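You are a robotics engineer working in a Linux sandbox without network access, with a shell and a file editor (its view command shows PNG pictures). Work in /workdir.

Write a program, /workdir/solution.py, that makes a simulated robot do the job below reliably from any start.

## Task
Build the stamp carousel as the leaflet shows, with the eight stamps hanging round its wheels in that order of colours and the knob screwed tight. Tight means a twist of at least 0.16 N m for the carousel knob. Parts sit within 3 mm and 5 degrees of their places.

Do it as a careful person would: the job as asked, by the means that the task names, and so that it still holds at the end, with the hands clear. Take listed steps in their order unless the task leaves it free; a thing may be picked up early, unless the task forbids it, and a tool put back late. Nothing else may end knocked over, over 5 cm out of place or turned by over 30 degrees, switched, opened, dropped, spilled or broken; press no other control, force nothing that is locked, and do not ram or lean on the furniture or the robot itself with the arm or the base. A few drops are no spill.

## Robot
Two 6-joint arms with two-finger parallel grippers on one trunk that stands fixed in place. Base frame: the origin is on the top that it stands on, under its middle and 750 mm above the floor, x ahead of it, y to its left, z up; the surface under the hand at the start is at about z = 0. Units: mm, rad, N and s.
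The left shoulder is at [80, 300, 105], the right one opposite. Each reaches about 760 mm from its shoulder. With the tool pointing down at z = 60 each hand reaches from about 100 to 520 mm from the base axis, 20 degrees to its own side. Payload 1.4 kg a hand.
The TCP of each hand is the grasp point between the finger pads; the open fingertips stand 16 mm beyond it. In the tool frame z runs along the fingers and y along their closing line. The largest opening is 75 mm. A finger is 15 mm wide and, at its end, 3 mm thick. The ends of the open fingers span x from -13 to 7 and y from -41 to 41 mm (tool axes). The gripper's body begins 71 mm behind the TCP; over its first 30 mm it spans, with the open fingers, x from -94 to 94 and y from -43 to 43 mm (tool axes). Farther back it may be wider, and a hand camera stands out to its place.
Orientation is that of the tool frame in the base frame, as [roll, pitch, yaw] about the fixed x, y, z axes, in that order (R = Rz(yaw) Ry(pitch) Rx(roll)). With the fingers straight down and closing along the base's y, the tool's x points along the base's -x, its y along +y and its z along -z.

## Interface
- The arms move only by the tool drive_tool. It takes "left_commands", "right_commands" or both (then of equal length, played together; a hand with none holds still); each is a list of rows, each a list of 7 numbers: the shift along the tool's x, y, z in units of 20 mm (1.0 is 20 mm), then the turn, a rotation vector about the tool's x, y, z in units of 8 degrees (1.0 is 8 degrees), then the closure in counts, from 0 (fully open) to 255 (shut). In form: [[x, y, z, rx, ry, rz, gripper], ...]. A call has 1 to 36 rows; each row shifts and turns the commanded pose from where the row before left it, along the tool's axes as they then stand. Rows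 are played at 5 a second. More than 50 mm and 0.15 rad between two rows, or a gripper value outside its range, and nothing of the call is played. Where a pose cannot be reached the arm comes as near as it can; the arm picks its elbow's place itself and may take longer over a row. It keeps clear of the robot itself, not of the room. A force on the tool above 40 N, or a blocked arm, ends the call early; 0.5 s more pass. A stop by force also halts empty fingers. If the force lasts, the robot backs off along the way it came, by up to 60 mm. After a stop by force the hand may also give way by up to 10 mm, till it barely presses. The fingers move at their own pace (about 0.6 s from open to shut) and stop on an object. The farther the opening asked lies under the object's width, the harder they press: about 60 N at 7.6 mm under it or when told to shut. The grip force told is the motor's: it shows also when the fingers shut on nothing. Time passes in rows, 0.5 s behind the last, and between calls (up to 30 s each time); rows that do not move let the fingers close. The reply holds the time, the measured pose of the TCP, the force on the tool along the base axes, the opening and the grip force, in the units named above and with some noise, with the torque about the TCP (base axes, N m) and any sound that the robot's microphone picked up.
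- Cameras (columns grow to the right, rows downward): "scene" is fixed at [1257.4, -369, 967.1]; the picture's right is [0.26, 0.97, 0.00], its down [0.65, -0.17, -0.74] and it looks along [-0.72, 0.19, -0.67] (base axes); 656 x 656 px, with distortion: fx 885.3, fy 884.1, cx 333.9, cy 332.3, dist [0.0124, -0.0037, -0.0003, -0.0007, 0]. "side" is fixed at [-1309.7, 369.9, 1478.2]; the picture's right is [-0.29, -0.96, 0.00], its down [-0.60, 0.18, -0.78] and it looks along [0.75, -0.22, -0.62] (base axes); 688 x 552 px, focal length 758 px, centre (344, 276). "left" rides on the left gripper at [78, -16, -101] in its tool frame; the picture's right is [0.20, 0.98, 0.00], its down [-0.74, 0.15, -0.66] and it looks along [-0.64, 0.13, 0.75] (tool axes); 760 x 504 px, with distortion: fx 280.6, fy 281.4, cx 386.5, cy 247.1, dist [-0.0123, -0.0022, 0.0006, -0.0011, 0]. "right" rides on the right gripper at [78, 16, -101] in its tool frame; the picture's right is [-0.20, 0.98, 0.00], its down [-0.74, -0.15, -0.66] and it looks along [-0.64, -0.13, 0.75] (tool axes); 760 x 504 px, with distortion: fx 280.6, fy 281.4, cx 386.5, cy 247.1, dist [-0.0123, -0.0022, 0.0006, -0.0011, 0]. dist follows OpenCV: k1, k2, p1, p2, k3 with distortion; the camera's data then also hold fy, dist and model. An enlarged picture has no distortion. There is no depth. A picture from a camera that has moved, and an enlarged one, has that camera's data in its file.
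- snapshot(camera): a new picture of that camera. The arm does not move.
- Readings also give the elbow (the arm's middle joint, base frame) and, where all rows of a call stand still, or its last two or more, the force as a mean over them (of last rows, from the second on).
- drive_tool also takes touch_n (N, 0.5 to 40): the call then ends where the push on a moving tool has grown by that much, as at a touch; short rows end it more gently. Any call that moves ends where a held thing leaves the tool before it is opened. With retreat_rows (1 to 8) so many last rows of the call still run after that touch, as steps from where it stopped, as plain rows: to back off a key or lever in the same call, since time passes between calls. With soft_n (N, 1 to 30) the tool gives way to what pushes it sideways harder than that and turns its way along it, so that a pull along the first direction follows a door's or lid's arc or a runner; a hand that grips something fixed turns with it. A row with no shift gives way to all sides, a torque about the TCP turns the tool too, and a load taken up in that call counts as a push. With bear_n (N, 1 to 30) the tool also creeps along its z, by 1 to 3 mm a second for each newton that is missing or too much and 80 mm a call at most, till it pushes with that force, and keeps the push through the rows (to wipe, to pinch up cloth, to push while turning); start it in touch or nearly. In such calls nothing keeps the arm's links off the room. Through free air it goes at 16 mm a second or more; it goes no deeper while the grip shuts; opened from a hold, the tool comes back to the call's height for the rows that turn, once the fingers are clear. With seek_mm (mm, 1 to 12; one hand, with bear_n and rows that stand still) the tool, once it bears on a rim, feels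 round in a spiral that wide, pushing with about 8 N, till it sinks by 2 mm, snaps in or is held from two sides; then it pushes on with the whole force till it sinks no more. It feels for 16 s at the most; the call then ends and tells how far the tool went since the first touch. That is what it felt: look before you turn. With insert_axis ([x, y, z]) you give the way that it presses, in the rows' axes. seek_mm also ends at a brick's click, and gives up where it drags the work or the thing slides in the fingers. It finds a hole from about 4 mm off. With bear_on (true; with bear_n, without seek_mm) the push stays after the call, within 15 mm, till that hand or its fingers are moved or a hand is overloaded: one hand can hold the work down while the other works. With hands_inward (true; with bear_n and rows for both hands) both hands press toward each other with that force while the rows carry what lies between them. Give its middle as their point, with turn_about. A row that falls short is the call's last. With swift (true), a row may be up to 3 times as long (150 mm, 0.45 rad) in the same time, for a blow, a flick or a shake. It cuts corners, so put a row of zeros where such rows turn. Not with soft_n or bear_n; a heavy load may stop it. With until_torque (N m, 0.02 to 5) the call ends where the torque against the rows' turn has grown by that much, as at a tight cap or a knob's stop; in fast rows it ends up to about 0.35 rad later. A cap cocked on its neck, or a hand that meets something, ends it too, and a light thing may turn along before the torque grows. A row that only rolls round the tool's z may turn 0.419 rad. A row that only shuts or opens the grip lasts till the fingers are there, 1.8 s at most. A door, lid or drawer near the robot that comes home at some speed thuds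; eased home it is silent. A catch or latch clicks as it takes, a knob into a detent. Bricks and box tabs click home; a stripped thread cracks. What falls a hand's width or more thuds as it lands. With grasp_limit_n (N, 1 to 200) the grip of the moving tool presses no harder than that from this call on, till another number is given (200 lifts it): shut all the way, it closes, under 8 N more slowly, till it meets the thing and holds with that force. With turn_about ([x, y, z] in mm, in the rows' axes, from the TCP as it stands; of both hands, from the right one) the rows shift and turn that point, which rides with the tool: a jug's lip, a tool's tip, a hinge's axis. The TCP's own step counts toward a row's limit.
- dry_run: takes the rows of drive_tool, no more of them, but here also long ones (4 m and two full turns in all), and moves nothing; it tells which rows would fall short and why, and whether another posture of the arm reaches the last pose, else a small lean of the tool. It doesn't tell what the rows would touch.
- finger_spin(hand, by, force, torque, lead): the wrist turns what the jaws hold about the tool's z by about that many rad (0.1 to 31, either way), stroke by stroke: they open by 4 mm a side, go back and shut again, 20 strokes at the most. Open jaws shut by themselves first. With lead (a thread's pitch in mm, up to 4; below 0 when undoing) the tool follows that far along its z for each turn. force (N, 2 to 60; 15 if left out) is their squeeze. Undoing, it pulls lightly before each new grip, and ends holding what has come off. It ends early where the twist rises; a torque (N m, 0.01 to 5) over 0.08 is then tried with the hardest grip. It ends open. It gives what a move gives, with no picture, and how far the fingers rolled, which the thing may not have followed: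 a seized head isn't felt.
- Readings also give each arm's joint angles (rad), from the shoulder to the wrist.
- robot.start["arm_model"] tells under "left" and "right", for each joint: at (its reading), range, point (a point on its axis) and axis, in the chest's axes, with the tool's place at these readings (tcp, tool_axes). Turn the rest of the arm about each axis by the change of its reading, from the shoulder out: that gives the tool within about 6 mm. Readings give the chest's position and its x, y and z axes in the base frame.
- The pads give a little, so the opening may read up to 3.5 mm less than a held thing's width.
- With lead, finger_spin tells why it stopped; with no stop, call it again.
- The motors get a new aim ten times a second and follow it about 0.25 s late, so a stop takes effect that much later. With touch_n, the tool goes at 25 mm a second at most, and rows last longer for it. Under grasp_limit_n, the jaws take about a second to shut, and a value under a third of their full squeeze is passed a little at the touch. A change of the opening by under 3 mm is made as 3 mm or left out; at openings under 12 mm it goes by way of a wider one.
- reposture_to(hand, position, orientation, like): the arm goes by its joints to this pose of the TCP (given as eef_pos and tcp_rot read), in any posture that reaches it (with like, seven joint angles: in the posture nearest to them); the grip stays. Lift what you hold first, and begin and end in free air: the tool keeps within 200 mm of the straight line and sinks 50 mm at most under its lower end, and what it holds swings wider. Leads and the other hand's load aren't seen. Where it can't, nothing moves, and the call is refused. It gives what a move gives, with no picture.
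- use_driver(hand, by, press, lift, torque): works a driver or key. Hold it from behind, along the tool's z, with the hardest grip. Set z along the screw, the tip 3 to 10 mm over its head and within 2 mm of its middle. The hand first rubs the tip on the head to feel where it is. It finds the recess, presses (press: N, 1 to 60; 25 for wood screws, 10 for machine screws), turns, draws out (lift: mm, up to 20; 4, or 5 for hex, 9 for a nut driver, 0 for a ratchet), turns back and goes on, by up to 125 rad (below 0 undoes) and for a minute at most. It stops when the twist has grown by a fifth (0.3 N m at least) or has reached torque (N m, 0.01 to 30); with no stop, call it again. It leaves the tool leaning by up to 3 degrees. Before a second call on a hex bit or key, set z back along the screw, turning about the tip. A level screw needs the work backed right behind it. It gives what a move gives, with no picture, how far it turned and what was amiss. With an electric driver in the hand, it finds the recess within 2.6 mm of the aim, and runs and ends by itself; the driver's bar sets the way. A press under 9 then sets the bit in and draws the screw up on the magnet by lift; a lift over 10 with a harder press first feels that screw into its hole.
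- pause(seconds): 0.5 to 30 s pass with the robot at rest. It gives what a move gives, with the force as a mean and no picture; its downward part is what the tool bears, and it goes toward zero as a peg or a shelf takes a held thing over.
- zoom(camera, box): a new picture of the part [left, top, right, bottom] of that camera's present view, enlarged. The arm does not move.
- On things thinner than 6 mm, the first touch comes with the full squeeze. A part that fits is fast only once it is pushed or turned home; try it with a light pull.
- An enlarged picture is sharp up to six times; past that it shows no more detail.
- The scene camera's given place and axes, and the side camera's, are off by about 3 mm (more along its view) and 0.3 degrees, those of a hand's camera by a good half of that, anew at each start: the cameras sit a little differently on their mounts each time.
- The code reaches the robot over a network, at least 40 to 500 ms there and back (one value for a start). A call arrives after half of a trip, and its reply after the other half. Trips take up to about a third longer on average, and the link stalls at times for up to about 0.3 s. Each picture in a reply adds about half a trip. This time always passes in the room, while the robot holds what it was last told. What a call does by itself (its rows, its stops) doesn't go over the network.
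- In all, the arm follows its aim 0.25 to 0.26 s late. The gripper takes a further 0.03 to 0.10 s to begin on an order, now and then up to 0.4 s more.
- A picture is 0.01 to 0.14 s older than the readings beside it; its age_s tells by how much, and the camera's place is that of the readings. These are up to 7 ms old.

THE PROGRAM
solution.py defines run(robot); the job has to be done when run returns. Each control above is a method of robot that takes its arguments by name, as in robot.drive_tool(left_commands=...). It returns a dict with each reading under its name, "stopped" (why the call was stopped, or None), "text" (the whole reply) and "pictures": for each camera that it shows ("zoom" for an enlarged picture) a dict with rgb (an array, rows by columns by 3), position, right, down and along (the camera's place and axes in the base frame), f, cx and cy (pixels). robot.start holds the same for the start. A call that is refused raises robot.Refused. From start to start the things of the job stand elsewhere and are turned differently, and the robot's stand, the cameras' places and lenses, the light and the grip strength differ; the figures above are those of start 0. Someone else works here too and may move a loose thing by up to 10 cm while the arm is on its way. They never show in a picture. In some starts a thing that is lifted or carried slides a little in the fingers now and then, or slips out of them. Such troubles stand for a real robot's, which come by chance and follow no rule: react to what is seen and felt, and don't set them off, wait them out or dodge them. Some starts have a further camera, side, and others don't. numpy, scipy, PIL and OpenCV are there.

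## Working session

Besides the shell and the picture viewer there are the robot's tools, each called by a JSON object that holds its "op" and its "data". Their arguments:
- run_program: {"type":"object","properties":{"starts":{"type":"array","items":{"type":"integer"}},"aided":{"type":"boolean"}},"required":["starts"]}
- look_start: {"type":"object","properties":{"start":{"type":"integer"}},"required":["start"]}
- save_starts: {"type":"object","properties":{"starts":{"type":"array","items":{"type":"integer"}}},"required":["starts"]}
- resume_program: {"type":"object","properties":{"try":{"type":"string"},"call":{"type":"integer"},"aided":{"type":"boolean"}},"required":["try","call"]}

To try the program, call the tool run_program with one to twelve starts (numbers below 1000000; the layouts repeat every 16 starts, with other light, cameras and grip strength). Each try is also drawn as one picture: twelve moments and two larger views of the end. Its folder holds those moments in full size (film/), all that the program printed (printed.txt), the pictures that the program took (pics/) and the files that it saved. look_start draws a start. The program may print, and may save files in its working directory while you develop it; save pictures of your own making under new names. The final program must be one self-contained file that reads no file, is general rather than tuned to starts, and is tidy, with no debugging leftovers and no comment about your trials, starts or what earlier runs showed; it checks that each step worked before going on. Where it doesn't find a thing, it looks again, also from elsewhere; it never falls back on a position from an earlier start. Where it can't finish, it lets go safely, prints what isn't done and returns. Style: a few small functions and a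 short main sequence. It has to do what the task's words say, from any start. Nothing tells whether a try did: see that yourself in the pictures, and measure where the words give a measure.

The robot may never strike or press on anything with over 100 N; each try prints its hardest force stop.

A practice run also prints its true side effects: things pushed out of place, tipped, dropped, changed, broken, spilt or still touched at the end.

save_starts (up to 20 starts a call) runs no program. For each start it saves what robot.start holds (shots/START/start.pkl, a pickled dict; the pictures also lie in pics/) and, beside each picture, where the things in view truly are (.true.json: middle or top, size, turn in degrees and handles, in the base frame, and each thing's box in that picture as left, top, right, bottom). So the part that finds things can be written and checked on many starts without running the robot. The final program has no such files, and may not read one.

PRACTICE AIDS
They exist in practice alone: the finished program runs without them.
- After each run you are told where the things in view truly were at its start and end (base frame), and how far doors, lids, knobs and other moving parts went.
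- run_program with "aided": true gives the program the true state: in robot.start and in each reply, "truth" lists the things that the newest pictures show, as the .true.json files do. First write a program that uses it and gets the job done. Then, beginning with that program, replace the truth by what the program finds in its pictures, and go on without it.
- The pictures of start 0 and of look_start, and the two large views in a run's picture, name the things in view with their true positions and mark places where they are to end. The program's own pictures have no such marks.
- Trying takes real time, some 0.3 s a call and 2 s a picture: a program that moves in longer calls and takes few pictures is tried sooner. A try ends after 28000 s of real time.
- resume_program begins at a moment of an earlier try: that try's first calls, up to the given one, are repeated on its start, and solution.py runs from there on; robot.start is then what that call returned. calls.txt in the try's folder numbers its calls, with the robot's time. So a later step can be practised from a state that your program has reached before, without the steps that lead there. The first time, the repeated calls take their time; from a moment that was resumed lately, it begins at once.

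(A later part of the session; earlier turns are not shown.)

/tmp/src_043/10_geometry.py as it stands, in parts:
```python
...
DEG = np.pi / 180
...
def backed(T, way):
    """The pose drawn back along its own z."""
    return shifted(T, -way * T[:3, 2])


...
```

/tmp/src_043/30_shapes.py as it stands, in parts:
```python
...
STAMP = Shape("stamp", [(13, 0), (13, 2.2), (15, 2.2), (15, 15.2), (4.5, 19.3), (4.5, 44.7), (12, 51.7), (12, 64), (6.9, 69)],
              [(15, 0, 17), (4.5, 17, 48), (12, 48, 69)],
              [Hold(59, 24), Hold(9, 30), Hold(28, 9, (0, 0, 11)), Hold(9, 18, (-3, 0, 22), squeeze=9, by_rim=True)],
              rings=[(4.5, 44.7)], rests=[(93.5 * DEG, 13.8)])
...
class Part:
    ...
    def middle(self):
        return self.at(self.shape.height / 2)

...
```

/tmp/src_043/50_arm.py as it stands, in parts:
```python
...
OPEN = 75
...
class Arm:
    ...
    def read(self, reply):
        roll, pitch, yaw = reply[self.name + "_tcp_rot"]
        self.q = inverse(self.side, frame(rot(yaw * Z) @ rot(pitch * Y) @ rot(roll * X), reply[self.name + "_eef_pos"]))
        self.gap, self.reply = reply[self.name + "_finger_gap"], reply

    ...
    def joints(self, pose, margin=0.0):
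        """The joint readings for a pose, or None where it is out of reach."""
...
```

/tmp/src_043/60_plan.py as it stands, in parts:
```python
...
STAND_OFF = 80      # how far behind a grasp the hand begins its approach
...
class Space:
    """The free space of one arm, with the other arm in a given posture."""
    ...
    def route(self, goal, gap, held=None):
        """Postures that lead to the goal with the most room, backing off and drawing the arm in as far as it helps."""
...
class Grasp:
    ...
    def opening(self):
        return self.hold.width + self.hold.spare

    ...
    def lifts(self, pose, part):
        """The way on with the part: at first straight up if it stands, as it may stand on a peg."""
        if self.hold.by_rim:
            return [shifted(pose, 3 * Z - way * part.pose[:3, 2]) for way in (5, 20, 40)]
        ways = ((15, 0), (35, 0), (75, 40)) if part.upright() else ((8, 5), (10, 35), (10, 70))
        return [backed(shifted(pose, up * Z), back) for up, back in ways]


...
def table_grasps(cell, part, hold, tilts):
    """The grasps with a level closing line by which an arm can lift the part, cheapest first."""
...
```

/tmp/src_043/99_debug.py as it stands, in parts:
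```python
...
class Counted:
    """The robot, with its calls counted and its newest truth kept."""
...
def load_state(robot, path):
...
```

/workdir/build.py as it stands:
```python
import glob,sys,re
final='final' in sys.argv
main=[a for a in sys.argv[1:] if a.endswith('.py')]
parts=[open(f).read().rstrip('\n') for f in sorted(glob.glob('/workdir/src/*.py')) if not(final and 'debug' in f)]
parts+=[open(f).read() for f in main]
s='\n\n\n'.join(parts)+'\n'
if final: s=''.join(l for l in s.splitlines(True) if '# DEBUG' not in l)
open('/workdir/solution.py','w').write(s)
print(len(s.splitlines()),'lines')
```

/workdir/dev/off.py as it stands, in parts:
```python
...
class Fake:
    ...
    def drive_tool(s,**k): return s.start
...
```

```bash
cd /workdir && cat src/30_shapes.py src/45_find.py; cat dev/off.py; cat dev/q8.py
```

```text
# ---------------------------------------------------------------- the parts

@dataclass(frozen=True)
class Hold:
    """Where the fingers can take a part."""
    height: float
    width: float
    on_pads: tuple = (0, 0, 8)      # where the part's axis then lies in the tool frame
    spare: float = 16               # how much wider the fingers open for it
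    squeeze: float = 25             # N
    by_rim: bool = False            # they close along the axis: enough to drag a part clear, not to carry it


class Shape:
    """A solid of revolution about z, given by its profile [radius, height] from the bottom up."""

    def __init__(self, name, profile, solids, holds=(), rings=(), rests=(), slots=0):
        self.name, self.profile = name, np.array(profile, float)
        self.solids = solids        # cylinders (radius, bottom, top) that enclose it
        self.holds = holds          # the first is for fitting it, the others for handing it over
        self.rings = rings          # further circles that show: bores and changes of colour
        self.radius, self.height = self.profile.max(0)
        self.rests = [(0, self.height / 2), *rests]     # (tilt, height of its middle) at rest
        self.slots = slots
        self.sketches = {}

    def hides(self, points, eye):
        """Which points the shape hides from the eye, both in its own frame."""
        far = norm(points, axis=1).max(initial=0) + self.radius
        samples = points[:, None] + unit(eye - points)[:, None] * np.geomspace(0.5, far, 40)[:, None]
        heights = self.profile[:, 1] + 1e-4 * np.arange(len(self.profile))
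        walls = [np.interp(samples[..., 2] + d, heights, self.profile[:, 0], left=0, right=0) for d in (-0.05, 0.05)]
        return (norm(samples[..., :2], axis=2) + 0.06 < np.minimum(*walls)).any(1)

    def contour(self, eye, step, with_slots=True):
        """Points and tangents of the edges seen from the eye."""
        corners = np.vstack([[0, 0], self.profile, [0, self.height]])
        walls, azimuth, distance = np.diff(corners, axis=0), bearing(eye), norm(eye[:2])
        with_slots = with_slots and self.slots
        edges = [self.slotted_rim(step)] if with_slots else []
        for i, (r, h) in enumerate([*self.profile, *self.rings]):
            a = np.linspace(0, 2 * np.pi, int(np.clip(2 * np.pi * r / step, 8, 120)), endpoint=False)
            if i < len(self.profile):
                facing = [dh * (distance * np.cos(a) - r) > dr * (eye[2] - h) for dr, dh in walls[i:i + 2]]
                a = a[facing[0] != facing[1]]
            if with_slots and r == self.radius:
                a = a[(abs(np.sin((a + azimuth) * self.slots / 2)) * 2 * r / self.slots > 11) & (h == 0)]
            c, s = np.cos(a + azimuth), np.sin(a + azimuth)
            edges.append((np.c_[r * c, r * s, h + 0 * a], np.c_[-s, c, 0 * a]))
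        for (r, h), (dr, dh) in zip(corners, walls):
            cosine = (r + dr / dh * (eye[2] - h)) / (distance + 1e-6) if dh > 0 else 2
            if abs(cosine) < 1:
                n = int(np.clip(np.hypot(dr, dh) / step, 1, 60))
                for out in (level(azimuth + np.arccos(cosine)), level(azimuth - np.arccos(cosine))):
                    wall = out * dr + dh * Z
                    edges.append((out * r + h * Z + (np.arange(n)[:, None] + 0.5) / n * wall, np.tile(unit(wall), (n, 1))))
        points, tangents = (np.vstack(e) for e in zip(*edges))
        seen = ~self.hides(points, eye)
        return points[seen], tangents[seen]

    def slotted_rim(self, step):
        R = self.radius
        half = np.r_[R - 18 + 6.5 * np.exp(1j * np.linspace(np.pi, 0.93, 8)), R - 8 + 5.2j,
                     R * np.exp(1j * np.linspace(np.arcsin(10.25 / R), np.pi / self.slots, 14))]
        length = np.r_[0, np.cumsum(abs(np.diff(half)) * np.where(np.arange(len(half) - 1) < 9, 1.8, 1))]
        u = np.arange(0.5, length[-1], max(step, 1.5))
        p = np.interp(u, length, half)
        t = np.interp(u + 0.01, length, half) - p
        turns = np.exp(2j * np.pi * np.arange(self.slots) / self.slots)[:, None]
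        p, t = ((np.r_[w, w.conj()] * turns).ravel() for w in (p, t / abs(t)))
        return np.c_[p.real, p.imag, np.full(len(p), DISC)], np.c_[t.real, t.imag, np.zeros(len(t))]

    def sketch(self, eye):
        """A coarse contour about the shape's middle, kept for each angle of view."""
        polar = round(np.arccos(eye[2] / norm(eye)) / 0.07)
        if polar not in self.sketches:
            middle = self.height / 2 * Z
            points, tangents = self.contour(middle + rot(0.07 * polar * Y) @ (350 * Z), 3 + self.radius / 12, False)
            self.sketches[polar] = points - middle, tangents
        turn = rot(bearing(eye) * Z).T
        return [v @ turn for v in self.sketches[polar]]


def wheel_shape(name, radius, slots):
    return Shape(name, [(radius, 0), (radius, DISC), (12, DISC), (12, 22)], [(radius, 0, DISC), (12, DISC, 22)],
                 [Hold(17, 24)], rings=[(12, DISC), (4.3, 22)], slots=slots)


DISC = 4
ROD_TOP = 182
FOOT = Shape("foot", [(60, 0), (60, 10), (4, 16), (4, 171), (2.8, 172), (2.8, 180.5), (2, ROD_TOP)],
             [(60, 0, 16), (4, 16, ROD_TOP)], rings=[(4, 16)])
TUBE = Shape("tube", [(9, 0), (9, 55)], [(9, 0, 55)], [Hold(45, 18), Hold(10, 18, (0, 0, 11))],
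             rings=[(4.3, 0), (4.3, 55)], rests=[(90 * DEG, 9)])
LARGE_WHEEL, SMALL_WHEEL = wheel_shape("large wheel", 70, 5), wheel_shape("small wheel", 56, 3)
STAMP = Shape("stamp", [(13, 0), (13, 2.2), (15, 2.2), (15, 15.2), (4.5, 19.3), (4.5, 44.7), (12, 51.7), (12, 64), (6.9, 69)],
              [(15, 0, 17), (4.5, 17, 48), (12, 48, 69)],
              [Hold(59, 24), Hold(9, 30), Hold(28, 9, (0, 0, 11)), Hold(9, 18, (-3, 0, 22), squeeze=9, by_rim=True)],
              rings=[(4.5, 44.7)], rests=[(93.5 * DEG, 13.8)])
KNOB = Shape("knob", [(7.8, 0), (7.8, 8.2), (14, 8.2), (14, 20.3), (8.5, 24)], [(7.8, 0, 8.2), (14, 8.2, 24)],
             [Hold(16, 28), Hold(2.5, 15.6, (3, 0, 12), spare=8)], rests=[(180 * DEG, 12), (90 * DEG, 14)])
COLOURS = {"black": (0.39, 0.4, 0.36), "blue": (0.49, 0.81, 1.41), "green": (0.49, 1.4, 0.73), "orange": (1.89, 0.97, 0.31),
           "purple": (0.98, 0.68, 1.32), "red": (1.77, 0.52, 0.41), "white": (1.9, 1.83, 1.69), "yellow": (1.79, 1.46, 0.25)}


@dataclass(eq=False)
class Part:
    shape: Shape
    pose: np.ndarray
    name: str = ""
    colour: np.ndarray = None
    score: float = 0

    def at(self, height):
        return self.pose[:3, 3] + height * self.pose[:3, 2]

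    def middle(self):
        return self.at(self.shape.height / 2)

    def upright(self):
        return self.pose[2, 2] > 0.9

    def lying(self):
        return abs(self.pose[2, 2]) < 0.7

    def floor(self):
        """The height of what it rests on."""
        return self.middle()[2] - min(self.shape.rests, key=lambda rest: abs(np.cos(rest[0]) - self.pose[2, 2]))[1]

    def cylinders(self):
        return [cylinder(self.pose, *solid) for solid in self.shape.solids]

    def balls(self):
        """Balls that roughly fill it."""
        rows = []
        for radius, bottom, top in self.shape.solids:
            if radius > 20:
                rows += [[*(radius - 5) * level(a)[:2], top / 2, 5] for a in np.arange(24) * np.pi / 12]
            else:
                rows += [[0, 0, h, radius] for h in np.linspace(bottom + radius / 2, top - radius / 2, 4)]
        return placed(self.pose, np.array(rows))

    def hides(self, points, eye):
        """Which points lie behind its cylinders."""
        local = apply(inv(self.pose), points)
        ray = apply(inv(self.pose), eye) - local
        nearest = -(local[:, :2] * ray[:, :2]).sum(1) / (ray[:, :2] ** 2).sum(1)
        behind = np.zeros(len(points), bool)
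        for radius, *ends in self.shape.solids:
            enter, leave = np.sort([(h - local[:, 2]) / (ray[:, 2] + 1e-9) for h in ends], axis=0).clip(0.004, 1)
            t = nearest.clip(enter, leave)[:, None]
            behind |= (leave > enter) & (norm((local + t * ray)[:, :2], axis=1) < radius)
        return behind

    def spine(self):
        return self.at(np.linspace(0, self.shape.height, 7)[:, None])

    def moved(self, motion):
        return Part(self.shape, motion @ self.pose, self.name, self.colour, self.score)

    def turned(self, angle):
        return Part(self.shape, spun(self.pose, angle), self.name, self.colour, self.score)

    def flipped(self):
        return self.moved(twist(np.r_[0, 0, 0, np.pi * (Z if self.lying() else X)], self.middle()))

    def box(self, margin):
        """The corners of a box round it."""
        r = self.shape.radius + margin
        return apply(self.pose, list(product((-r, r), (-r, r), (-margin, self.shape.height + margin))))
# ---------------------------------------------------------------- finding things

STEP, TILE = 4, 15
GRID = np.stack(np.meshgrid(np.arange(-60, 780, STEP), np.arange(-570, 570, STEP), [4], indexing="ij"), -1)[:, :, 0]


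def resting(shape, rest, place, yaw):
    """A part at rest on a surface at the place; yaw is where its top points if it lies."""
    R = rot(yaw * Z) @ rot(rest[0] * Y)
    return Part(shape, frame(R, place + rest[1] * Z - shape.height / 2 * R[:, 2]))


def scan(view, shape, rest, blur=2.5):
    """For each place of GRID: how well the shape at rest fits there (NaN if out of view), and at which yaw."""
    lying = abs(np.sin(rest[0])) > 0.5
    yaws = np.arange(0, 180 if shape is TUBE else 360, 15) * DEG if lying else [0.0]
    middles = GRID + rest[1] * Z
    seen = view.sees(middles) & (norm(middles - view.eye(), axis=2) < 750)
    fits, turns = np.full(seen.shape, np.nan), np.zeros(seen.shape)
    for i, j in product(*(range(0, n, TILE) for n in seen.shape)):
        tile = np.s_[i:i + TILE, j:j + TILE]
        places = middles[tile][seen[tile]]
        if len(places):
            centre, scores = places.mean(0), []
            for yaw in yaws:
                R = rot(yaw * Z) @ rot(rest[0] * Y)
                points, tangents = shape.sketch((view.eye() - centre) @ R)
                scores.append(view.scores(centre + points @ R.T, tangents @ R.T, (places - centre)[:, None], blur))
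            fits[tile][seen[tile]], turns[tile][seen[tile]] = np.max(scores, 0), np.take(yaws, np.argmax(scores, 0))
    tone = view.tone_at(shape, GRID + (10 if shape is FOOT else rest[1]) * Z)
    if shape is KNOB:
        tone *= 1 - np.mean([view.tone_at(shape, middles + 32 * level(a)) for a in np.arange(8) * np.pi / 4], 0)
    return fits * (0.3 + 0.7 * maximum_filter(tone, 3)), turns


def peaks(fits, count):
    fits = np.nan_to_num(fits)
    cells = np.argwhere((fits == maximum_filter(fits, 7)) & (fits > 0.05))
    return sorted(map(tuple, cells), key=lambda c: -fits[c])[:count]


def fit_foot(view, foot):
    """Fits the foot in a view whose camera may be off by several degrees."""
    for sigma in ([10, 10, 10, 0.05, 0.05, 0], [3, 3, 3, 0.02, 0.02, 0]):
        foot = fit(view, foot, spread(sigma))
    return foot


def find_foot(view):
    """The best fit of the foot anywhere in a view that is not calibrated yet."""
    told, guesses = view.pose, []
    for error in np.arange(-7.5, 8, 2.5) * DEG:
        view.pose = told @ frame(rot(error * X))
        fits = scan(view, FOOT, FOOT.rests[0], 3)[0]
        guesses += [(fits[c], resting(FOOT, FOOT.rests[0], GRID[c], 0).moved(told @ inv(view.pose))) for c in peaks(fits, 2)]
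    view.pose = told
    found = [fit_foot(view, foot) for _, foot in sorted(guesses, key=lambda g: -g[0])[:6]]
    for foot in found:
        foot.score *= looks_right(view, foot)
    return max(found, key=lambda foot: foot.score, default=None)


def looks_right(view, part):
    """From 0 to 1: whether the part has its tone and, if it is all black, stands out from what is around it."""
    solid = part.cylinders()[-1:] if part.shape.slots else part.cylinders()[:1 if part.shape is FOOT else 2]
    inside, near, far = (view.silhouette(solid, margin) & view.mask for margin in (-2, 2, 6))
    share = [view.tone(part.shape)[region].sum(dtype=float) / (region.sum() + 1) for region in (inside, far & ~near)]
    return np.clip(0.3 + 1.4 * share[0] if part.shape is STAMP or part.shape.slots else 0.4 + share[0] - share[1], 0.3, 1)


def turned_to_fit(view, wheel):
    """The wheel turned so that its slots lie on the picture's."""
    yaws = np.arange(-180, 180, 2 * wheel.shape.slots) * DEG / wheel.shape.slots
    turned = [wheel.turned(yaw) for yaw in yaws]
    points, tangents = wheel.shape.slotted_rim(1.5)
    return max(turned, key=lambda w: view.scores(apply(w.pose, points), tangents @ w.pose[:3, :3].T, np.zeros((1, 1, 3)), 2))


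def rest_doubt(part, reach):
    """How far a part that stands or lies on a level surface may be off."""
    lean = 0.07 if part.lying() else 0.004
    return spread([reach] * 3 + [lean, lean, 0.02 * bool(part.shape.slots)], part.pose[:3, :3])


def fit_resting(view, guess):
    """Fits a part at rest, and rates the fit."""
    part = fit(view, guess, rest_doubt(guess, 4))
    if guess.shape.slots:
        part = fit(view, turned_to_fit(view, part), rest_doubt(part, 1))
    in_sight = view.sees(part.spine()).mean()
    part.score *= looks_right(view, part) * min(1, in_sight + 0.3)
    return part


def guesses(views, shape, rest, count):
    """The likeliest places of a shape at this rest, as two views agree on them."""
    fits, turns = np.nan_to_num(np.array([scan(view, shape, rest) for view in views])).swapaxes(0, 1)
    agreed = cv2.GaussianBlur(np.sort(maximum_filter(fits, (1, 3, 3)), 0)[-2:].mean(0), (0, 0), 1)
    found = []
    for i, j in peaks(agreed, count):
        yaw = turns[fits[:, i, j].argmax(), i, j]
        ends = (0, np.pi) if 1 < rest[0] < 2 and shape is not TUBE else (0,)
        found += [resting(shape, rest, GRID[i, j], yaw + end) for end in ends]
    return found


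def confirm(views, guess):
    """The guess placed and rated by the nearest views that show it, and its fits in those that agree."""
    seeing = sorted((v for v in views if v.sees(guess.middle())), key=lambda v: norm(guess.middle() - v.eye()))
    fits = sorted(((fit_resting(v, guess), v) for v in seeing[:4]), key=lambda pair: -pair[0].score)
    if not fits:
        return guess, []
    best = fits[0][0]
    score = 0.6 * best.score + 0.4 * (fits[1][0].score if len(fits) > 1 else 0.4)
    fits = [(part, view) for part, view in fits if part.score >= 0.7 * best.score]
    weights, places = [np.diag([0.01, 0.01, 1])], [guess.middle()]
    for part, view in fits:
        ray = unit(part.middle() - view.eye())
        weights.append(np.eye(3) - 0.97 * np.outer(ray, ray))
        places.append(part.middle())
    middle = np.linalg.solve(sum(weights), sum(w @ p for w, p in zip(weights, places)))
    colour = np.median([view.colour(part.at(59), 6) / (view.colour(part.at(30), 2).mean() + 1) for part, view in fits], axis=0)
    return Part(guess.shape, shifted(best.pose, middle - best.middle()), guess.shape.name, colour, score), fits


def find_parts(views, shape, count):
    """Up to count parts of the shape, which are then covered in the views."""
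    found, doubtful = [], []

    def accept(candidates, least):
        for part, fits in sorted(candidates, key=lambda c: -c[0].score):
            if len(found) < count and part.score > least and all(norm(part.middle() - p.middle()) > 22 for p in found):
                found.append(part)
                for fitted, view in fits:
                    view.cover(fitted.cylinders())

    for rest in shape.rests:
        if len(found) < count:
            candidates = [confirm(views, g) for g in guesses(views, shape, rest, count - len(found) + 5)]
            debug("candidates", shape.height, rest, np.array([c[0].score for c in candidates]))  # DEBUG
            accept(candidates, 0.8)
            doubtful += candidates
    accept(doubtful, 0.6)
    return found


def name_stamps(stamps, names):
    """Gives each stamp the one of these colours that its head has, judged against its wooden neck."""
    misfit = np.log([s.colour + 0.05 for s in stamps])[:, None] - np.log([np.add(COLOURS[n], 0.05) for n in names])
    misfit -= 0.5 * misfit.mean(2, keepdims=True)
    for i, j in zip(*linear_sum_assignment((misfit ** 2).sum(2))):
        stamps[i].name = names[j]
import sys,glob,json,os
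os.environ['OMP_NUM_THREADS']=os.environ['OPENBLAS_NUM_THREADS']='1'
for f in sorted(glob.glob('/workdir/src/*.py')): exec(compile(open(f).read(),f,'exec'))
cv2.setNumThreads(1)
NAMES=dict(void='black',draft='yellow',checked='green',shipped='blue',urgent='red',export='purple',received='white',filed='orange')
def true_parts(things):
    out=[]
    for t in things:
        n=t['name']; sh={'carousel foot':FOOT,'spacer tube':TUBE,'large stamp wheel':LARGE_WHEEL,'small stamp wheel':SMALL_WHEEL,'carousel knob':KNOB}.get(n,STAMP if n.endswith('stamp') else None)
        if sh is None: continue
        R=rot((t['yaw']-90*bool(sh.slots))*DEG*Z)@rot(-t['tilt']*DEG*X)
        out.append(Part(sh,frame(R,t['centre']-R[:,2]*sh.height/2),NAMES.get(n.split()[0],sh.name)))
    return out
def layout(s):
    th={}
    for f in glob.glob(f'/workdir/shots/{s%16}/pics/*.true.json'):
        for t in json.load(open(f))['things']: th[(t['name'],tuple(t['centre']))]=t
    return true_parts(th.values())
class Fake:
    def __init__(s,st): s.start=st
    def drive_tool(s,**k): return s.start
    def zoom(s,camera,box): return {'pictures':{'zoom':s.start['pictures'][camera]}}
def load(run):
    st,log=pickle.load(open(run+'/log.pkl','rb'))
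    for e in log: e['pic']['rgb']=cv2.imdecode(e['pic']['rgb'],1)
    arms={n:Arm(Fake(st),n) for n in SIDES}
    arms['left'].other,arms['right'].other=arms['right'],arms['left']
    return arms,log
def view_of(arms,e):
    for a,q in zip(arms.values(),e['qs']): a.q=q
    a=arms[e['arm']]; return a.view(e['pic'])
def sheet(ims,cols,w,out='/tmp/m.jpg'):
    ims=[cv2.resize(i,(w,int(i.shape[0]*w/i.shape[1])),interpolation=cv2.INTER_AREA) for i in ims]; h=max(i.shape[0] for i in ims)
    S=np.zeros((h*-(-len(ims)//cols),w*cols,3),np.uint8)
    for k,i in enumerate(ims): S[k//cols*h:k//cols*h+i.shape[0],k%cols*w:k%cols*w+w]=i
    cv2.imwrite(out,S,[1,88])
def debug(*a,**k): pass
def calibrated(run):
    arms,log=load(run); obs=pickle.load(open('/workdir/dev/feet2.pkl','rb'))[run]
    place=calibrate(list(arms.values()),[(arms[n],qs[n=='right'],p) for n,qs,p,s in obs if s>.7])
    P=layout(int(run.split('start')[1])); F=[p for p in P if p.shape is FOOT][0]
    d=place-F.pose[:3,3]
    return [view_of(arms,e) for e in log if e['tag']=='survey'],[p.moved(frame(p=d)) for p in P]
RUNS=[r[:-8] for r in sorted(glob.glob('../runs/01[12]*/log.pkl'))]
def crop(v,p,parts=(),size=150,w=60):
    im=draw(v,list(parts)); u=v.px(p.middle()); r=w*v.f/v.depth(p.middle()); k=size/2/r
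    return cv2.warpAffine(im,np.array([[-k,0,size/2+k*u[0]],[0,-k,size/2+k*u[1]]]),(size,size))
class Replay:
    """Hands out the saved zoom pictures of a run from a call on."""
    def __init__(s,run,call):
        s.last={}; zs=[int(l.split()[0]) for l in open(run+'/calls.txt') if l.strip().endswith('zoom')]
        fs=sorted(glob.glob(run+'/pics/*_zoom.png'),key=lambda f:int(os.path.basename(f).split('_')[0]))
        s.files=[f[:-4] for z,f in zip(zs[-len(fs):],fs) if z>=call]
    def zoom(s,camera,box):
        f=s.files.pop(0)
        p=json.load(open(f+'.json')); p['rgb']=cv2.imread(f+'.png')[...,::-1].copy(); return {'pictures':{'zoom':p}}
def state_calls(run):
    return {l.split()[2]:int(l.split()[4]) for l in open(run+'/debug.txt') if l.startswith('=== state')}
from p1 import *
c=mk(10); a=c.arms[1]
p=[p for p in c.loose if p.name=='blue'][0]
c.loose=[q for q in c.loose if q.name not in('yellow','black','large wheel')]
for k in range(8):
  print(10*k,end=' ')
  for h in STAMP.holds[1:]: print(h.height,[(g.arm.name[0],round(g.tilt/DEG),round(g.cost)) for g in table_grasps(c,p,h,np.arange(-180,180,5)*DEG)][:5],end=' ')
  print()
  p.pose=shifted(p.pose,-10*p.pose[:3,2]*[1,1,0])
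```

```bash
cd /workdir && cat dev/p1.py dev/r_knob.py src/99_debug.py; grep -n -E "plan |REFUSED|TROUBLE|=== state|found blue" runs/043_start42/debug.txt | tail -60; ls shots/10/pics
```

```text
from off import *
import off
st=pickle.load(open('../shots/0/start.pkl','rb'))
def mk(s):
    c=Cell(Fake(st)); P=layout(s); c.built=[p for p in P if p.shape is FOOT]; c.loose=[p for p in P if p.shape is not FOOT]; c.note_places()
    for a in c.arms: a.perch=a.q=a.aim=perch_for(a,c.built[0])
    return c
def show(p): return 'NONE' if p is None else f"{p[1].arm.name[0]}{p[1].tilt/DEG:.0f}:{p[1].cost:.0f}+{p[0]-p[1].cost:.0f}"
if __name__=='__main__':
  for s in range(int(sys.argv[1]),16,2):
    c=mk(s); t=time.time(); out=f"{s} "+str([(a.perch/DEG).round().astype(int).tolist()[:4] for a in c.arms])
    for sh,h in ((TUBE,16),(LARGE_WHEEL,71),(TUBE,93),(SMALL_WHEEL,148),(KNOB,178)):
        pl=OnRod(c,h); opts=[(direct_plan(c,p,pl),p) for p in c.loose if p.shape is sh]
        out+=' | '+' '.join(show(o) for o,p in opts)
        p=min(opts,key=lambda o:o[0][0] if o[0] else 1e9)[1]; c.loose.remove(p); p.pose=pl.seat(); c.built.append(p)
        if sh is SMALL_WHEEL: c.loose=[p for p in c.loose if p.shape is not STAMP]
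    print(out,round(time.time()-t),flush=True)
def run(robot):
    robot = Counted(robot, 720)
    cell = load_state(robot, "/workdir/runs/021_start4/state_knob.pkl")
    cell.slots = {n: InSlot(cell, cell.built[2], 0) for n in COLOURS}
    persist(cell)
    for arm in cell.arms: misplaced(cell, arm, cell.built[1:])
    save_state(cell, "end")
import pickle, time, os
np.set_printoptions(precision=2, suppress=True, linewidth=170)
_LOG = []


def debug(*a, quiet=False):
    with open("debug.txt", "a") as f:
        print(*[round(float(x), 2) if isinstance(x, (float, np.floating)) else x for x in a], file=f)


def draw(view, parts, name=None, in_front=(), im=None, col=(255, 0, 255)):
    if im is None:
        im = view.rgb[..., ::-1].copy()
        im[~view.mask] = im[~view.mask] * 0.8 + [40, 0, 0]
    for part in parts:
        for u in view.px(view.outline(part, [*parts, *in_front], 5)[0]) if part else ():
            cv2.circle(im, tuple(int(x * 16) for x in u), 12, col, -1, cv2.LINE_AA, 4)
    if name:
        os.makedirs("dbg", exist_ok=True)
        _LOG.append(name)
        cv2.imwrite(f"dbg/{len(_LOG):03d}_{name.replace(' ', '_')}.jpg", im)
    return im


def near_foot(reply):
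    """The truth of what is on or near the carousel."""
    ts = reply.get("truth") or []
    foot = [t for t in ts if "foot" in t["name"]]
    return " ".join(f"{t['name'].split()[0]}{[int(v) for v in t['centre']]}t{t.get('tilt')}y{t['yaw']:.0f}" for t in ts if foot and norm(np.subtract(t["centre"], foot[0]["centre"])[:2]) < 110 and "board" not in t["name"])


class Counted:
    """The robot, with its calls counted and its newest truth kept."""

    def __init__(self, robot, first=0):
        self.robot, self.start, self.calls, self.last = robot, robot.start, first, robot.start
        self.Refused = robot.Refused

    def __getattr__(self, name):
        def call(**kw):
            self.calls += 1
            reply = getattr(self.robot, name)(**kw)
            if reply.get("pictures"):
                self.last = reply
            if name == "drive_tool":
                for line in reply["text"].splitlines():
                    if "sound" in line or "heard" in line or "microphone" in line:
                        debug("SOUND", self.calls, line)
            return reply
        return call


def save_state(cell, tag):
    robot = cell.arms[0].robot
    shapes = {id(globals()[n]): n for n in ("FOOT", "TUBE", "STAMP", "KNOB", "LARGE_WHEEL", "SMALL_WHEEL")}
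    enc = lambda p: p and (shapes[id(p.shape)], p.pose, p.name, p.colour)
    arms = [{**{k: v for k, v in vars(a).items() if k not in ("robot", "other", "held", "grasp", "reply", "lens")}, "held": enc(a.held),
             "lens": {k: v for k, v in a.lens.items() if k != "rgb"},
             "grasp": a.grasp and (vars(a.grasp.hold), a.grasp.tilt, a.grasp.turn)} for a in cell.arms]
    pickle.dump((arms, [enc(p) for p in cell.built], [enc(p) for p in cell.loose], cell.visited, [enc(p) for p in cell.taken], {n: (s.wheel.name, s.slot) for n, s in cell.slots.items()}), open(f"state_{tag}.pkl", "wb"))
    debug("=== state", tag, "call", getattr(robot, "calls", None), "time", cell.arms[0].reply["time"], cell.arms[1].reply["time"], "real", round(time.time() - _T0))


def load_state(robot, path):
    arms, built, loose, visited, *more = pickle.load(open(path, "rb"))
    dec = lambda e: e and Part(globals()[e[0]], e[1], e[2] or globals()[e[0]].name, e[3])
    cell = Cell.__new__(Cell)
    cell.arms, cell.built, cell.loose, cell.visited = [Arm.__new__(Arm) for a in arms], [dec(e) for e in built], [dec(e) for e in loose], visited
    cell.taken, cell.survey_turns = [dec(e) for e in more[0]] if more else [], cycle((0.2, -0.2, 0.1, -0.1, 0))
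    cell.refused = []
    cell.slots = {n: InSlot(cell, cell.fitted(w)[0], k) for n, (w, k) in more[1].items()} if more else {}
    for a, d, o in zip(cell.arms, arms, cell.arms[::-1]):
        a.lead, a.adrift = np.zeros(6), False
        vars(a).update(d, robot=robot, other=o, held=dec(d["held"]), grasp=d["grasp"] and Grasp(a, Hold(**d["grasp"][0]) if type(d["grasp"][0]) is dict else Hold(*d["grasp"][0]), *d["grasp"][1:]), reply={"time": 0})
    return cell


_T0 = time.time()
279:REFUSED
281:TROUBLE blue: not to be reached 397
282:=== state trouble0 call 397 time 613.8 463.4 real 1093
321:found blue [132.55 316.37  16.47] [-0.99  0.06 -0.1 ] 0.82
324:plan blue 50.18 left (9, 30) -120.0
326:REFUSED
328:plan blue 52.91 left (9, 30) -120.0
330:REFUSED
332:plan blue 51.45 left (9, 30) -125.0
334:REFUSED
336:plan blue 52.06 left (9, 30) -120.0
338:REFUSED
340:plan blue 57.03 left (9, 30) -125.0
344:REFUSED
346:plan blue 74.94 left (9, 30) -115.0
348:REFUSED
350:plan blue 97.11 left (9, 18) 90.0
352:REFUSED
354:plan blue 101.83 left (9, 18) 90.0
356:REFUSED
358:plan blue 121.97 left (9, 18) -90.0
360:REFUSED
362:TROUBLE blue: not to be reached 467
363:=== state trouble1 call 467 time 760.7 694.6 real 1276
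402:found blue [131.51 315.81  16.38] [-0.99  0.05 -0.12] 0.83
405:plan blue 49.29 left (9, 30) -120.0
407:REFUSED
409:plan blue 49.45 left (9, 30) -125.0
411:REFUSED
413:plan blue 52.48 left (9, 30) -125.0
417:REFUSED
419:plan blue 60.78 left (9, 30) -120.0
421:REFUSED
423:plan blue 103.14 left (9, 18) 90.0
425:REFUSED
427:plan blue 106.74 left (9, 18) 90.0
429:REFUSED
431:TROUBLE blue: not to be reached 531
432:=== state trouble2 call 531 time 891.9 839.8 real 1427
471:found blue [131.88 315.15  15.74] [-0.99  0.06 -0.1 ] 0.78
474:plan blue 50.08 left (9, 30) -125.0
476:REFUSED
478:plan blue 50.89 left (9, 30) -120.0
480:REFUSED
482:plan blue 51.71 left (9, 30) -120.0
484:REFUSED
486:plan blue 53.19 left (9, 30) -120.0
488:REFUSED
490:plan blue 55.61 left (9, 30) -125.0
494:REFUSED
496:plan blue 78.89 left (9, 30) -115.0
498:REFUSED
500:plan blue 102.57 left (9, 18) 90.0
502:REFUSED
504:plan blue 109.02 left (9, 18) 90.0
506:REFUSED
508:plan blue 130.81 left (9, 18) -90.0
510:REFUSED
512:TROUBLE blue: not to be reached 601
513:=== state trouble3 call 601 time 1035.0 970.7 real 1592
000_left.json
000_left.png
000_left.true.json
000_right.json
000_right.png
000_right.true.json
000_scene.json
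000_scene.png
000_scene.true.json
000_side.json
000_side.png
000_side.true.json
```

View /workdir/shots/10/pics/000_scene.png

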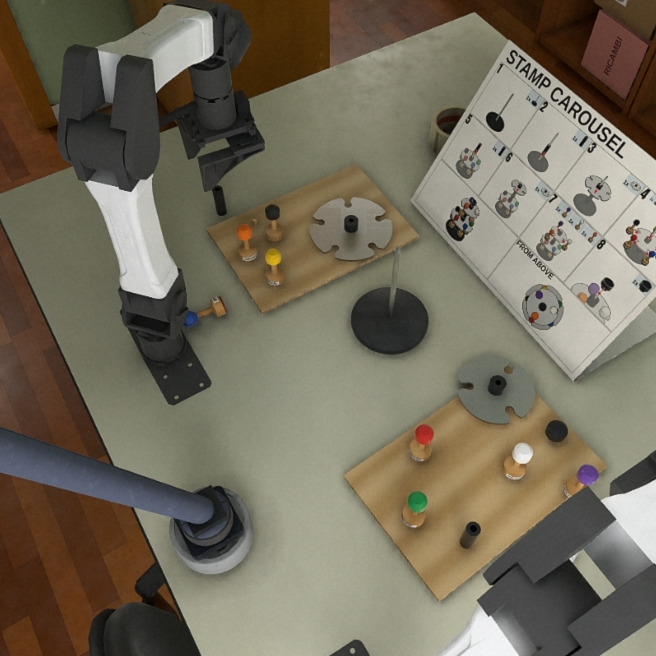

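```bash
cd /workdir && sed -n 255,283p runs/043_start42/debug.txt | cut -c1-200; cat > dev/r_probe.py <<'EOF'
def run(robot):
    robot = Counted(robot, 397)
    cell = load_state(robot, "/workdir/runs/043_start42/state_trouble0.pkl")
    part = [p for p in cell.loose if p.name == "blue"][0]
    print(part.middle(), part.pose[:3, 2], [p.name for p in cell.loose])
    for arm in cell.arms:
        arm.read(robot.drive_tool(**{arm.name + "_commands": [[0] * 6 + [255 * (1 - arm.opening / OPEN)]]}))
    arm = cell.arms[0]
    print(arm.offsets / DEG, arm.shift)
    for hold in STAMP.holds[1:]:
        gs = table_grasps(cell, part, hold, np.arange(-180, 180, 5) * DEG)
        for g in gs[:8]:
            arm = g.arm
            pose = g.pose(part)
            stops = [arm.joints(p, -0.02) for p in (backed(pose, STAND_OFF), backed(pose, -3), g.lifts(pose, part)[-1])]
            print(arm.name, hold.height, hold.width, round(g.tilt / DEG), round(g.turn / DEG), round(g.cost), pose[:3, 2], [None if q is None else (q / DEG).round() for q in stops])
            if any(q is None for q in stops): continue
            st = Space(cell, arm).route(stops[0], g.opening()) + stops[1:]
            legs = [np.linspace(a, b, 36 // len(st), endpoint=False) for a, b in zip([arm.aim, *st], st)]
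            rows = arm.rows([*np.vstack(legs), st[-1]])
            print("   ", len(st), robot.dry_run(**{arm.name + "_commands": rows})["text"][:600])
EOF
python3 build.py dev/r_probe.py
```

```text
REFUSED
route left 1 85.93
plan blue 54.58 left (9, 30) -120.0
route left 1 66.6
REFUSED
route left 1 85.93
plan blue 53.67 left (9, 30) -115.0
route left 1 48.32
REFUSED
route left 1 85.93
plan blue 70.45 left (9, 30) -115.0
route left 1 64.47
REFUSED
route left 1 85.93
plan blue 90.78 left (9, 18) 90.0
route left 2 34.75
REFUSED
route left 1 85.93
plan blue 91.55 left (9, 18) 90.0
route left 1 41.62
REFUSED
route left 1 85.93
plan blue 107.09 left (9, 18) -90.0
route left 1 42.03
REFUSED
route left 1 85.93
TROUBLE blue: not to be reached 397
=== state trouble0 call 397 time 613.8 463.4 real 1093
route left 1 85.93
2051 lines
```

{"op": "resume_program", "data": {"try": "043_start42", "call": 397, "aided": true}}

```text
start 42: the program ran to its end; ended at 617 s after 9 calls; force stops 0; side effects: none; picture: runs/044_start42/film.png
truly, at the start (base frame, mm): carousel foot middle [378.0, 160.0, 91.0], turned -111.0 degrees; spacer tube middle [257.0, 502.0, 28.0], turned -107.0 degrees; large stamp wheel middle [424.0, 347.0, 19.0], turned 10.0 degrees; urgent stamp middle [291.0, -46.0, 43.0], turned -85.0 degrees; shipped stamp middle [135.0, 317.0, 14.0], turned 80.0 degrees; checked stamp middle [232.0, -115.0, 43.0], turned -85.0 degrees; draft stamp middle [264.0, 319.0, 43.0], turned -71.0 degrees; void stamp middle [307.0, 400.0, 43.0], turned 159.0 degrees; spacer tube middle [272.0, -177.0, 36.0], turned -85.0 degrees; small stamp wheel middle [441.0, -22.0, 19.0], turned -8.0 degrees; filed stamp middle [249.0, 386.0, 43.0],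 turned 7.0 degrees; received stamp middle [384.0, -132.0, 43.0], turned -17.0 degrees; export stamp middle [436.0, -197.0, 43.0], turned -71.0 degrees; carousel knob middle [466.0, -122.0, 20.0], turned -32.0 degrees; ballpoint pen middle [321.0, -270.0, 4.0], turned -172.0 degrees; left stamp board middle [365.0, 375.0, 12.0], turned -90.0 degrees
truly, at the end (base frame, mm): carousel foot middle [378.0, 160.0, 91.0], turned -111.0 degrees; spacer tube middle [378.0, 159.0, 46.0], turned -158.0 degrees; large stamp wheel middle [379.0, 160.0, 84.0], turned -34.0 degrees; urgent stamp middle [377.0, 212.0, 65.0], turned -32.0 degrees; shipped stamp middle [135.0, 317.0, 14.0], turned 80.0 degrees; checked stamp middle [349.0, 116.0, 65.0], turned -80.0 degrees; draft stamp middle [410.0, 118.0, 65.0], turned -131.0 degrees; void stamp middle [428.0, 177.0, 65.0], turned 166.0 degrees; spacer tube middle [272.0, -177.0, 36.0], turned -85.0 degrees; small stamp wheel middle [441.0, -22.0, 19.0], turned -8.0 degrees; filed stamp middle [249.0, 386.0, 43.0], turned 7.0 degrees; received stamp middle [384.0, -132.0, 43.0], turned -17.0 degrees; export stamp middle [436.0, -197.0, 43.0], turned -71.0 degrees; carousel knob middle [466.0, -122.0, 20.0], turned -32.0 degrees; right stamp board middle [341.0, -107.0, 12.0], turned -85.0 degrees; left stamp board middle [365.0, 375.0, 12.0], turned -90.0 degrees
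truly, parts that move: file cover turns from 0 (shut) to 178 (open) degrees: -0 at the start, -0 to -0 on the way, -0 at the end
[-0.42  0.03 -0.91] [array([  3.,   3., 116.,  85.,  -2.,   1.]), array([  4.,   4., 135.,  66.,  -2.,   2.]), array([  3.,   2., 117.,  86.,  -2.,   1.])]
    3 left hand would fall short: row 22, 23, 24, 36 (row 22: the arm would meet the robot's body; short by 7.0 mm and 0.0 rad; another posture of the arm reaches the last pose)
left 9 30 -120 -192 23 [-0.41  0.21 -0.89] [array([ -6.,   4., 117.,  85.,  -8., -14.]), array([ -3.,   4., 136.,  66.,  -9., -11.]), array([ -6.,   3., 118.,  86.,  -8., -13.])]
    3 left hand would fall short: row 23, 24 (row 23: the arm would meet the robot's body; short by 4.0 mm and 0.0 rad; another posture of the arm reaches the last pose)
left 9 30 -115 -168 24 [-0.35 -0.17 -0.92] [array([ 14.,   0., 118.,  85.,   6.,  17.]), array([ 12.,   1., 136.,  66.,   6.,  15.]), array([ 14.,  -0., 118.,  85.,   6.,  17.])]
    3 left hand would fall short: row 22, 23, 24, 36 (row 22: the arm would meet the robot's body; short by 7.0 mm and 0.0 rad; another posture of the arm reaches the last pose)
left 9 30 -115 -180 41 [-0.34  0.02 -0.94] [array([  4.,  -3., 119.,  84.,  -1.,   2.]), array([  5.,  -2., 138.,  65.,  -2.,   3.]), array([  4.,  -4., 120.,  84.,  -1.,   2.])]
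    3 left hand would fall short: row 20, 21, 22, 23, 24, 35, 36 (row 20: the arm would meet the robot's body; short by 4.0 mm and 0.0 rad; another posture of the arm reaches the last pose)
left 9 18 90 10 66 [ 0.08 -0.17 -0.98] [array([ 53., -29., 130.,  85.,  11., -38.]), array([ 47., -29., 148.,  65.,  11., -44.]), array([ 36., -22., 143.,  63.,  12., -55.])]
    4 left hand would fall short: row 24, 25, 26, 27 (row 24: the arm would meet the robot's body; short by 9.0 mm and 0.0 rad; another posture of the arm reaches the last pose)
left 9 18 90 20 67 [ 0.06 -0.34 -0.94] [array([ 60., -17., 127.,  86.,  14., -29.]), array([ 53., -17., 146.,  66.,  16., -36.]), array([ 43., -12., 140.,  64.,  18., -46.])]
    3 left hand would fall short: row 24 (row 24: the arm would meet the robot's body; short by 4.0 mm and 0.0 rad; another posture of the arm reaches the last pose)
left 9 18 -90 140 83 [ 0.11  0.64 -0.76] [array([-68.,  -2., 132.,  87., -19.,  12.]), array([-57.,  -3., 150.,  66., -25.,  22.]), array([-48.,  -0., 144.,  65., -30.,  31.])]
    3 left hand would fall short: row 11, 12, 13, 14, 15, 16, 17, 18, 19, 20, 21, 22, 23, 24 (row 11: the arm would meet the robot's body; short by 4.0 mm and 0.052 rad; another posture of the arm reaches the last pose)
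```

```bash
cd /workdir && head -5 runs/044_start42/printed.txt | cut -c1-400; sed -n '339,346p;412,418p;489,496p' runs/043_start42/debug.txt | cut -c1-250; grep -n -E "plan blue|REFUSED|found blue|spot" runs/040_start26/debug.txt | grep -A12 -B2 "plan blue" | cut -c1-200 | head -60
```

```text
[130.77 317.26  19.36] [-0.99  0.06 -0.09] ['small wheel', 'white', 'orange', 'purple', 'blue', 'tube', 'knob']
[ 0.14  0.12 -0.45 -0.19 -1.24  5.08] [-4.46 -7.05  0.87]
left 9 30 -120 -180 20 [-0.42  0.03 -0.91] [array([  3.,   3., 116.,  85.,  -2.,   1.]), array([  4.,   4., 135.,  66.,  -2.,   2.]), array([  3.,   2., 117.,  86.,  -2.,   1.])]
    3 left hand would fall short: row 22, 23, 24, 36 (row 22: the arm would meet the robot's body; short by 7.0 mm and 0.0 rad; another posture of the arm reaches the last pose)
left 9 30 -120 -192 23 [-0.41  0.21 -0.89] [array([ -6.,   4., 117.,  85.,  -8., -14.]), array([ -3.,   4., 136.,  66.,  -9., -11.]), array([ -6.,   3., 118.,  86.,  -8., -13.])]
route left 1 85.91
plan blue 57.03 left (9, 30) -125.0
route left 1 58.48
route left 1 58.48
spot left [0.82 0.42] [-3.52 -1.74  3.29] in hand [25.33 -1.47 99.35] [0.]
REFUSED
route left 1 58.48
plan blue 74.94 left (9, 30) -115.0
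route left 1 85.93
plan blue 52.48 left (9, 30) -125.0
route left 1 66.08
route left 1 66.08
spot left [0.81 0.41] [-2.94 -0.81  3.4 ] in hand [22.86 -0.55 98.75] [0.]
REFUSED
route left 1 66.08
route left 1 85.92
plan blue 55.61 left (9, 30) -125.0
route left 1 59.02
route left 1 59.02
spot left [0.83 0.42] [-3.14  0.01  4.01] in hand [22.71 -0.32 98.16] [0.]
REFUSED
route left 1 59.02
plan blue 78.89 left (9, 30) -115.0
220:spot left [0.99] [-0.09 -0.05  0.34] in hand [ 8.93 -0.19 62.54] [0.94 1.  ]
222:spot left [0.98] [ 0.47 -0.96  0.13] in hand [ 9.4  -0.87 30.47] [0.92 1.  ]
245:plan blue 47.41 left (9, 30) -120.0
247:REFUSED
249:plan blue 50.68 left (9, 30) -115.0
251:REFUSED
253:plan blue 53.71 left (9, 30) -120.0
256:spot left [0.86 0.38] [-3.76 -0.19 -0.63] in hand [ 24.41   0.94 103.21] [0.]
258:REFUSED
260:plan blue 57.56 left (9, 30) -120.0
262:REFUSED
264:plan blue 82.93 left (9, 18) 90.0
266:REFUSED
268:plan blue 94.45 left (9, 18) 90.0
270:REFUSED
272:plan blue 94.59 left (9, 18) 90.0
275:spot left [0.84 0.29] [ 2.32 -1.21 -0.29] in hand [ -4.68  22.48 103.2 ] [0.92]
278:spot left [0.84] [0.21 0.14 0.65] in hand [-0.46 26.24 55.53] [0.]
280:spot left [0.82] [ 0.32  0.08 -0.22] in hand [-2.39 26.47 23.8 ] [0.]
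323:found blue [131.99 321.33  17.05] [-0.97  0.23 -0.05] 0.81
326:plan blue 48.14 left (9, 30) -120.0
328:REFUSED
330:plan blue 55.67 left (9, 30) -115.0
332:REFUSED
334:plan blue 61.59 left (9, 30) -120.0
336:REFUSED
338:plan blue 73.58 left (9, 30) -110.0
340:REFUSED
342:plan blue 78.22 left (9, 18) 90.0
345:spot left [0.81 0.31] [ 0.48 -2.83 -0.18] in hand [  0.88  23.65 106.49] [0.95]
348:spot left [0.82] [0.5  0.1  0.32] in hand [-1.6  25.54 55.12] [0.]
350:spot left [0.82] [ 0.09  0.16 -0.07] in hand [-1.78 26.61 23.04] [0.]
358:spot right [0.85] [ 4.1   2.11 -4.25] in hand [ 17.08  -1.15 109.97] []
360:spot right [0.76] [-1.32  0.93 -0.28] in hand [19.95  1.28 57.3 ] []
362:spot right [0.81] [-0.2  -0.13 -0.07] in hand [18.73  0.02 23.84] []
389:spot left [1.] [ 0.22  1.59 -1.29] in hand [  9.45   2.03 102.84] [0.95]
392:spot left [1.] [ 0.88 -2.07  0.99] in hand [ 9.11 -0.64 53.3 ] [0.]
394:spot left [1.] [ 0.01 -0.35 -0.48] in hand [10.57  0.77 21.78] [0.]
417:spot left [0.97] [-3.04 -1.82  6.06] in hand [-1.74 -3.72 88.78] [0.   0.77 0.97]
420:spot left [0.98] [ 0.64  0.74 -0.24] in hand [ 1.59  0.92 45.54] [0.   0.85 0.98]
422:spot left [0.94] [0.82 1.31 0.39] in hand [ 2.22  1.62 11.93] [0.   0.69 0.8 ]
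```

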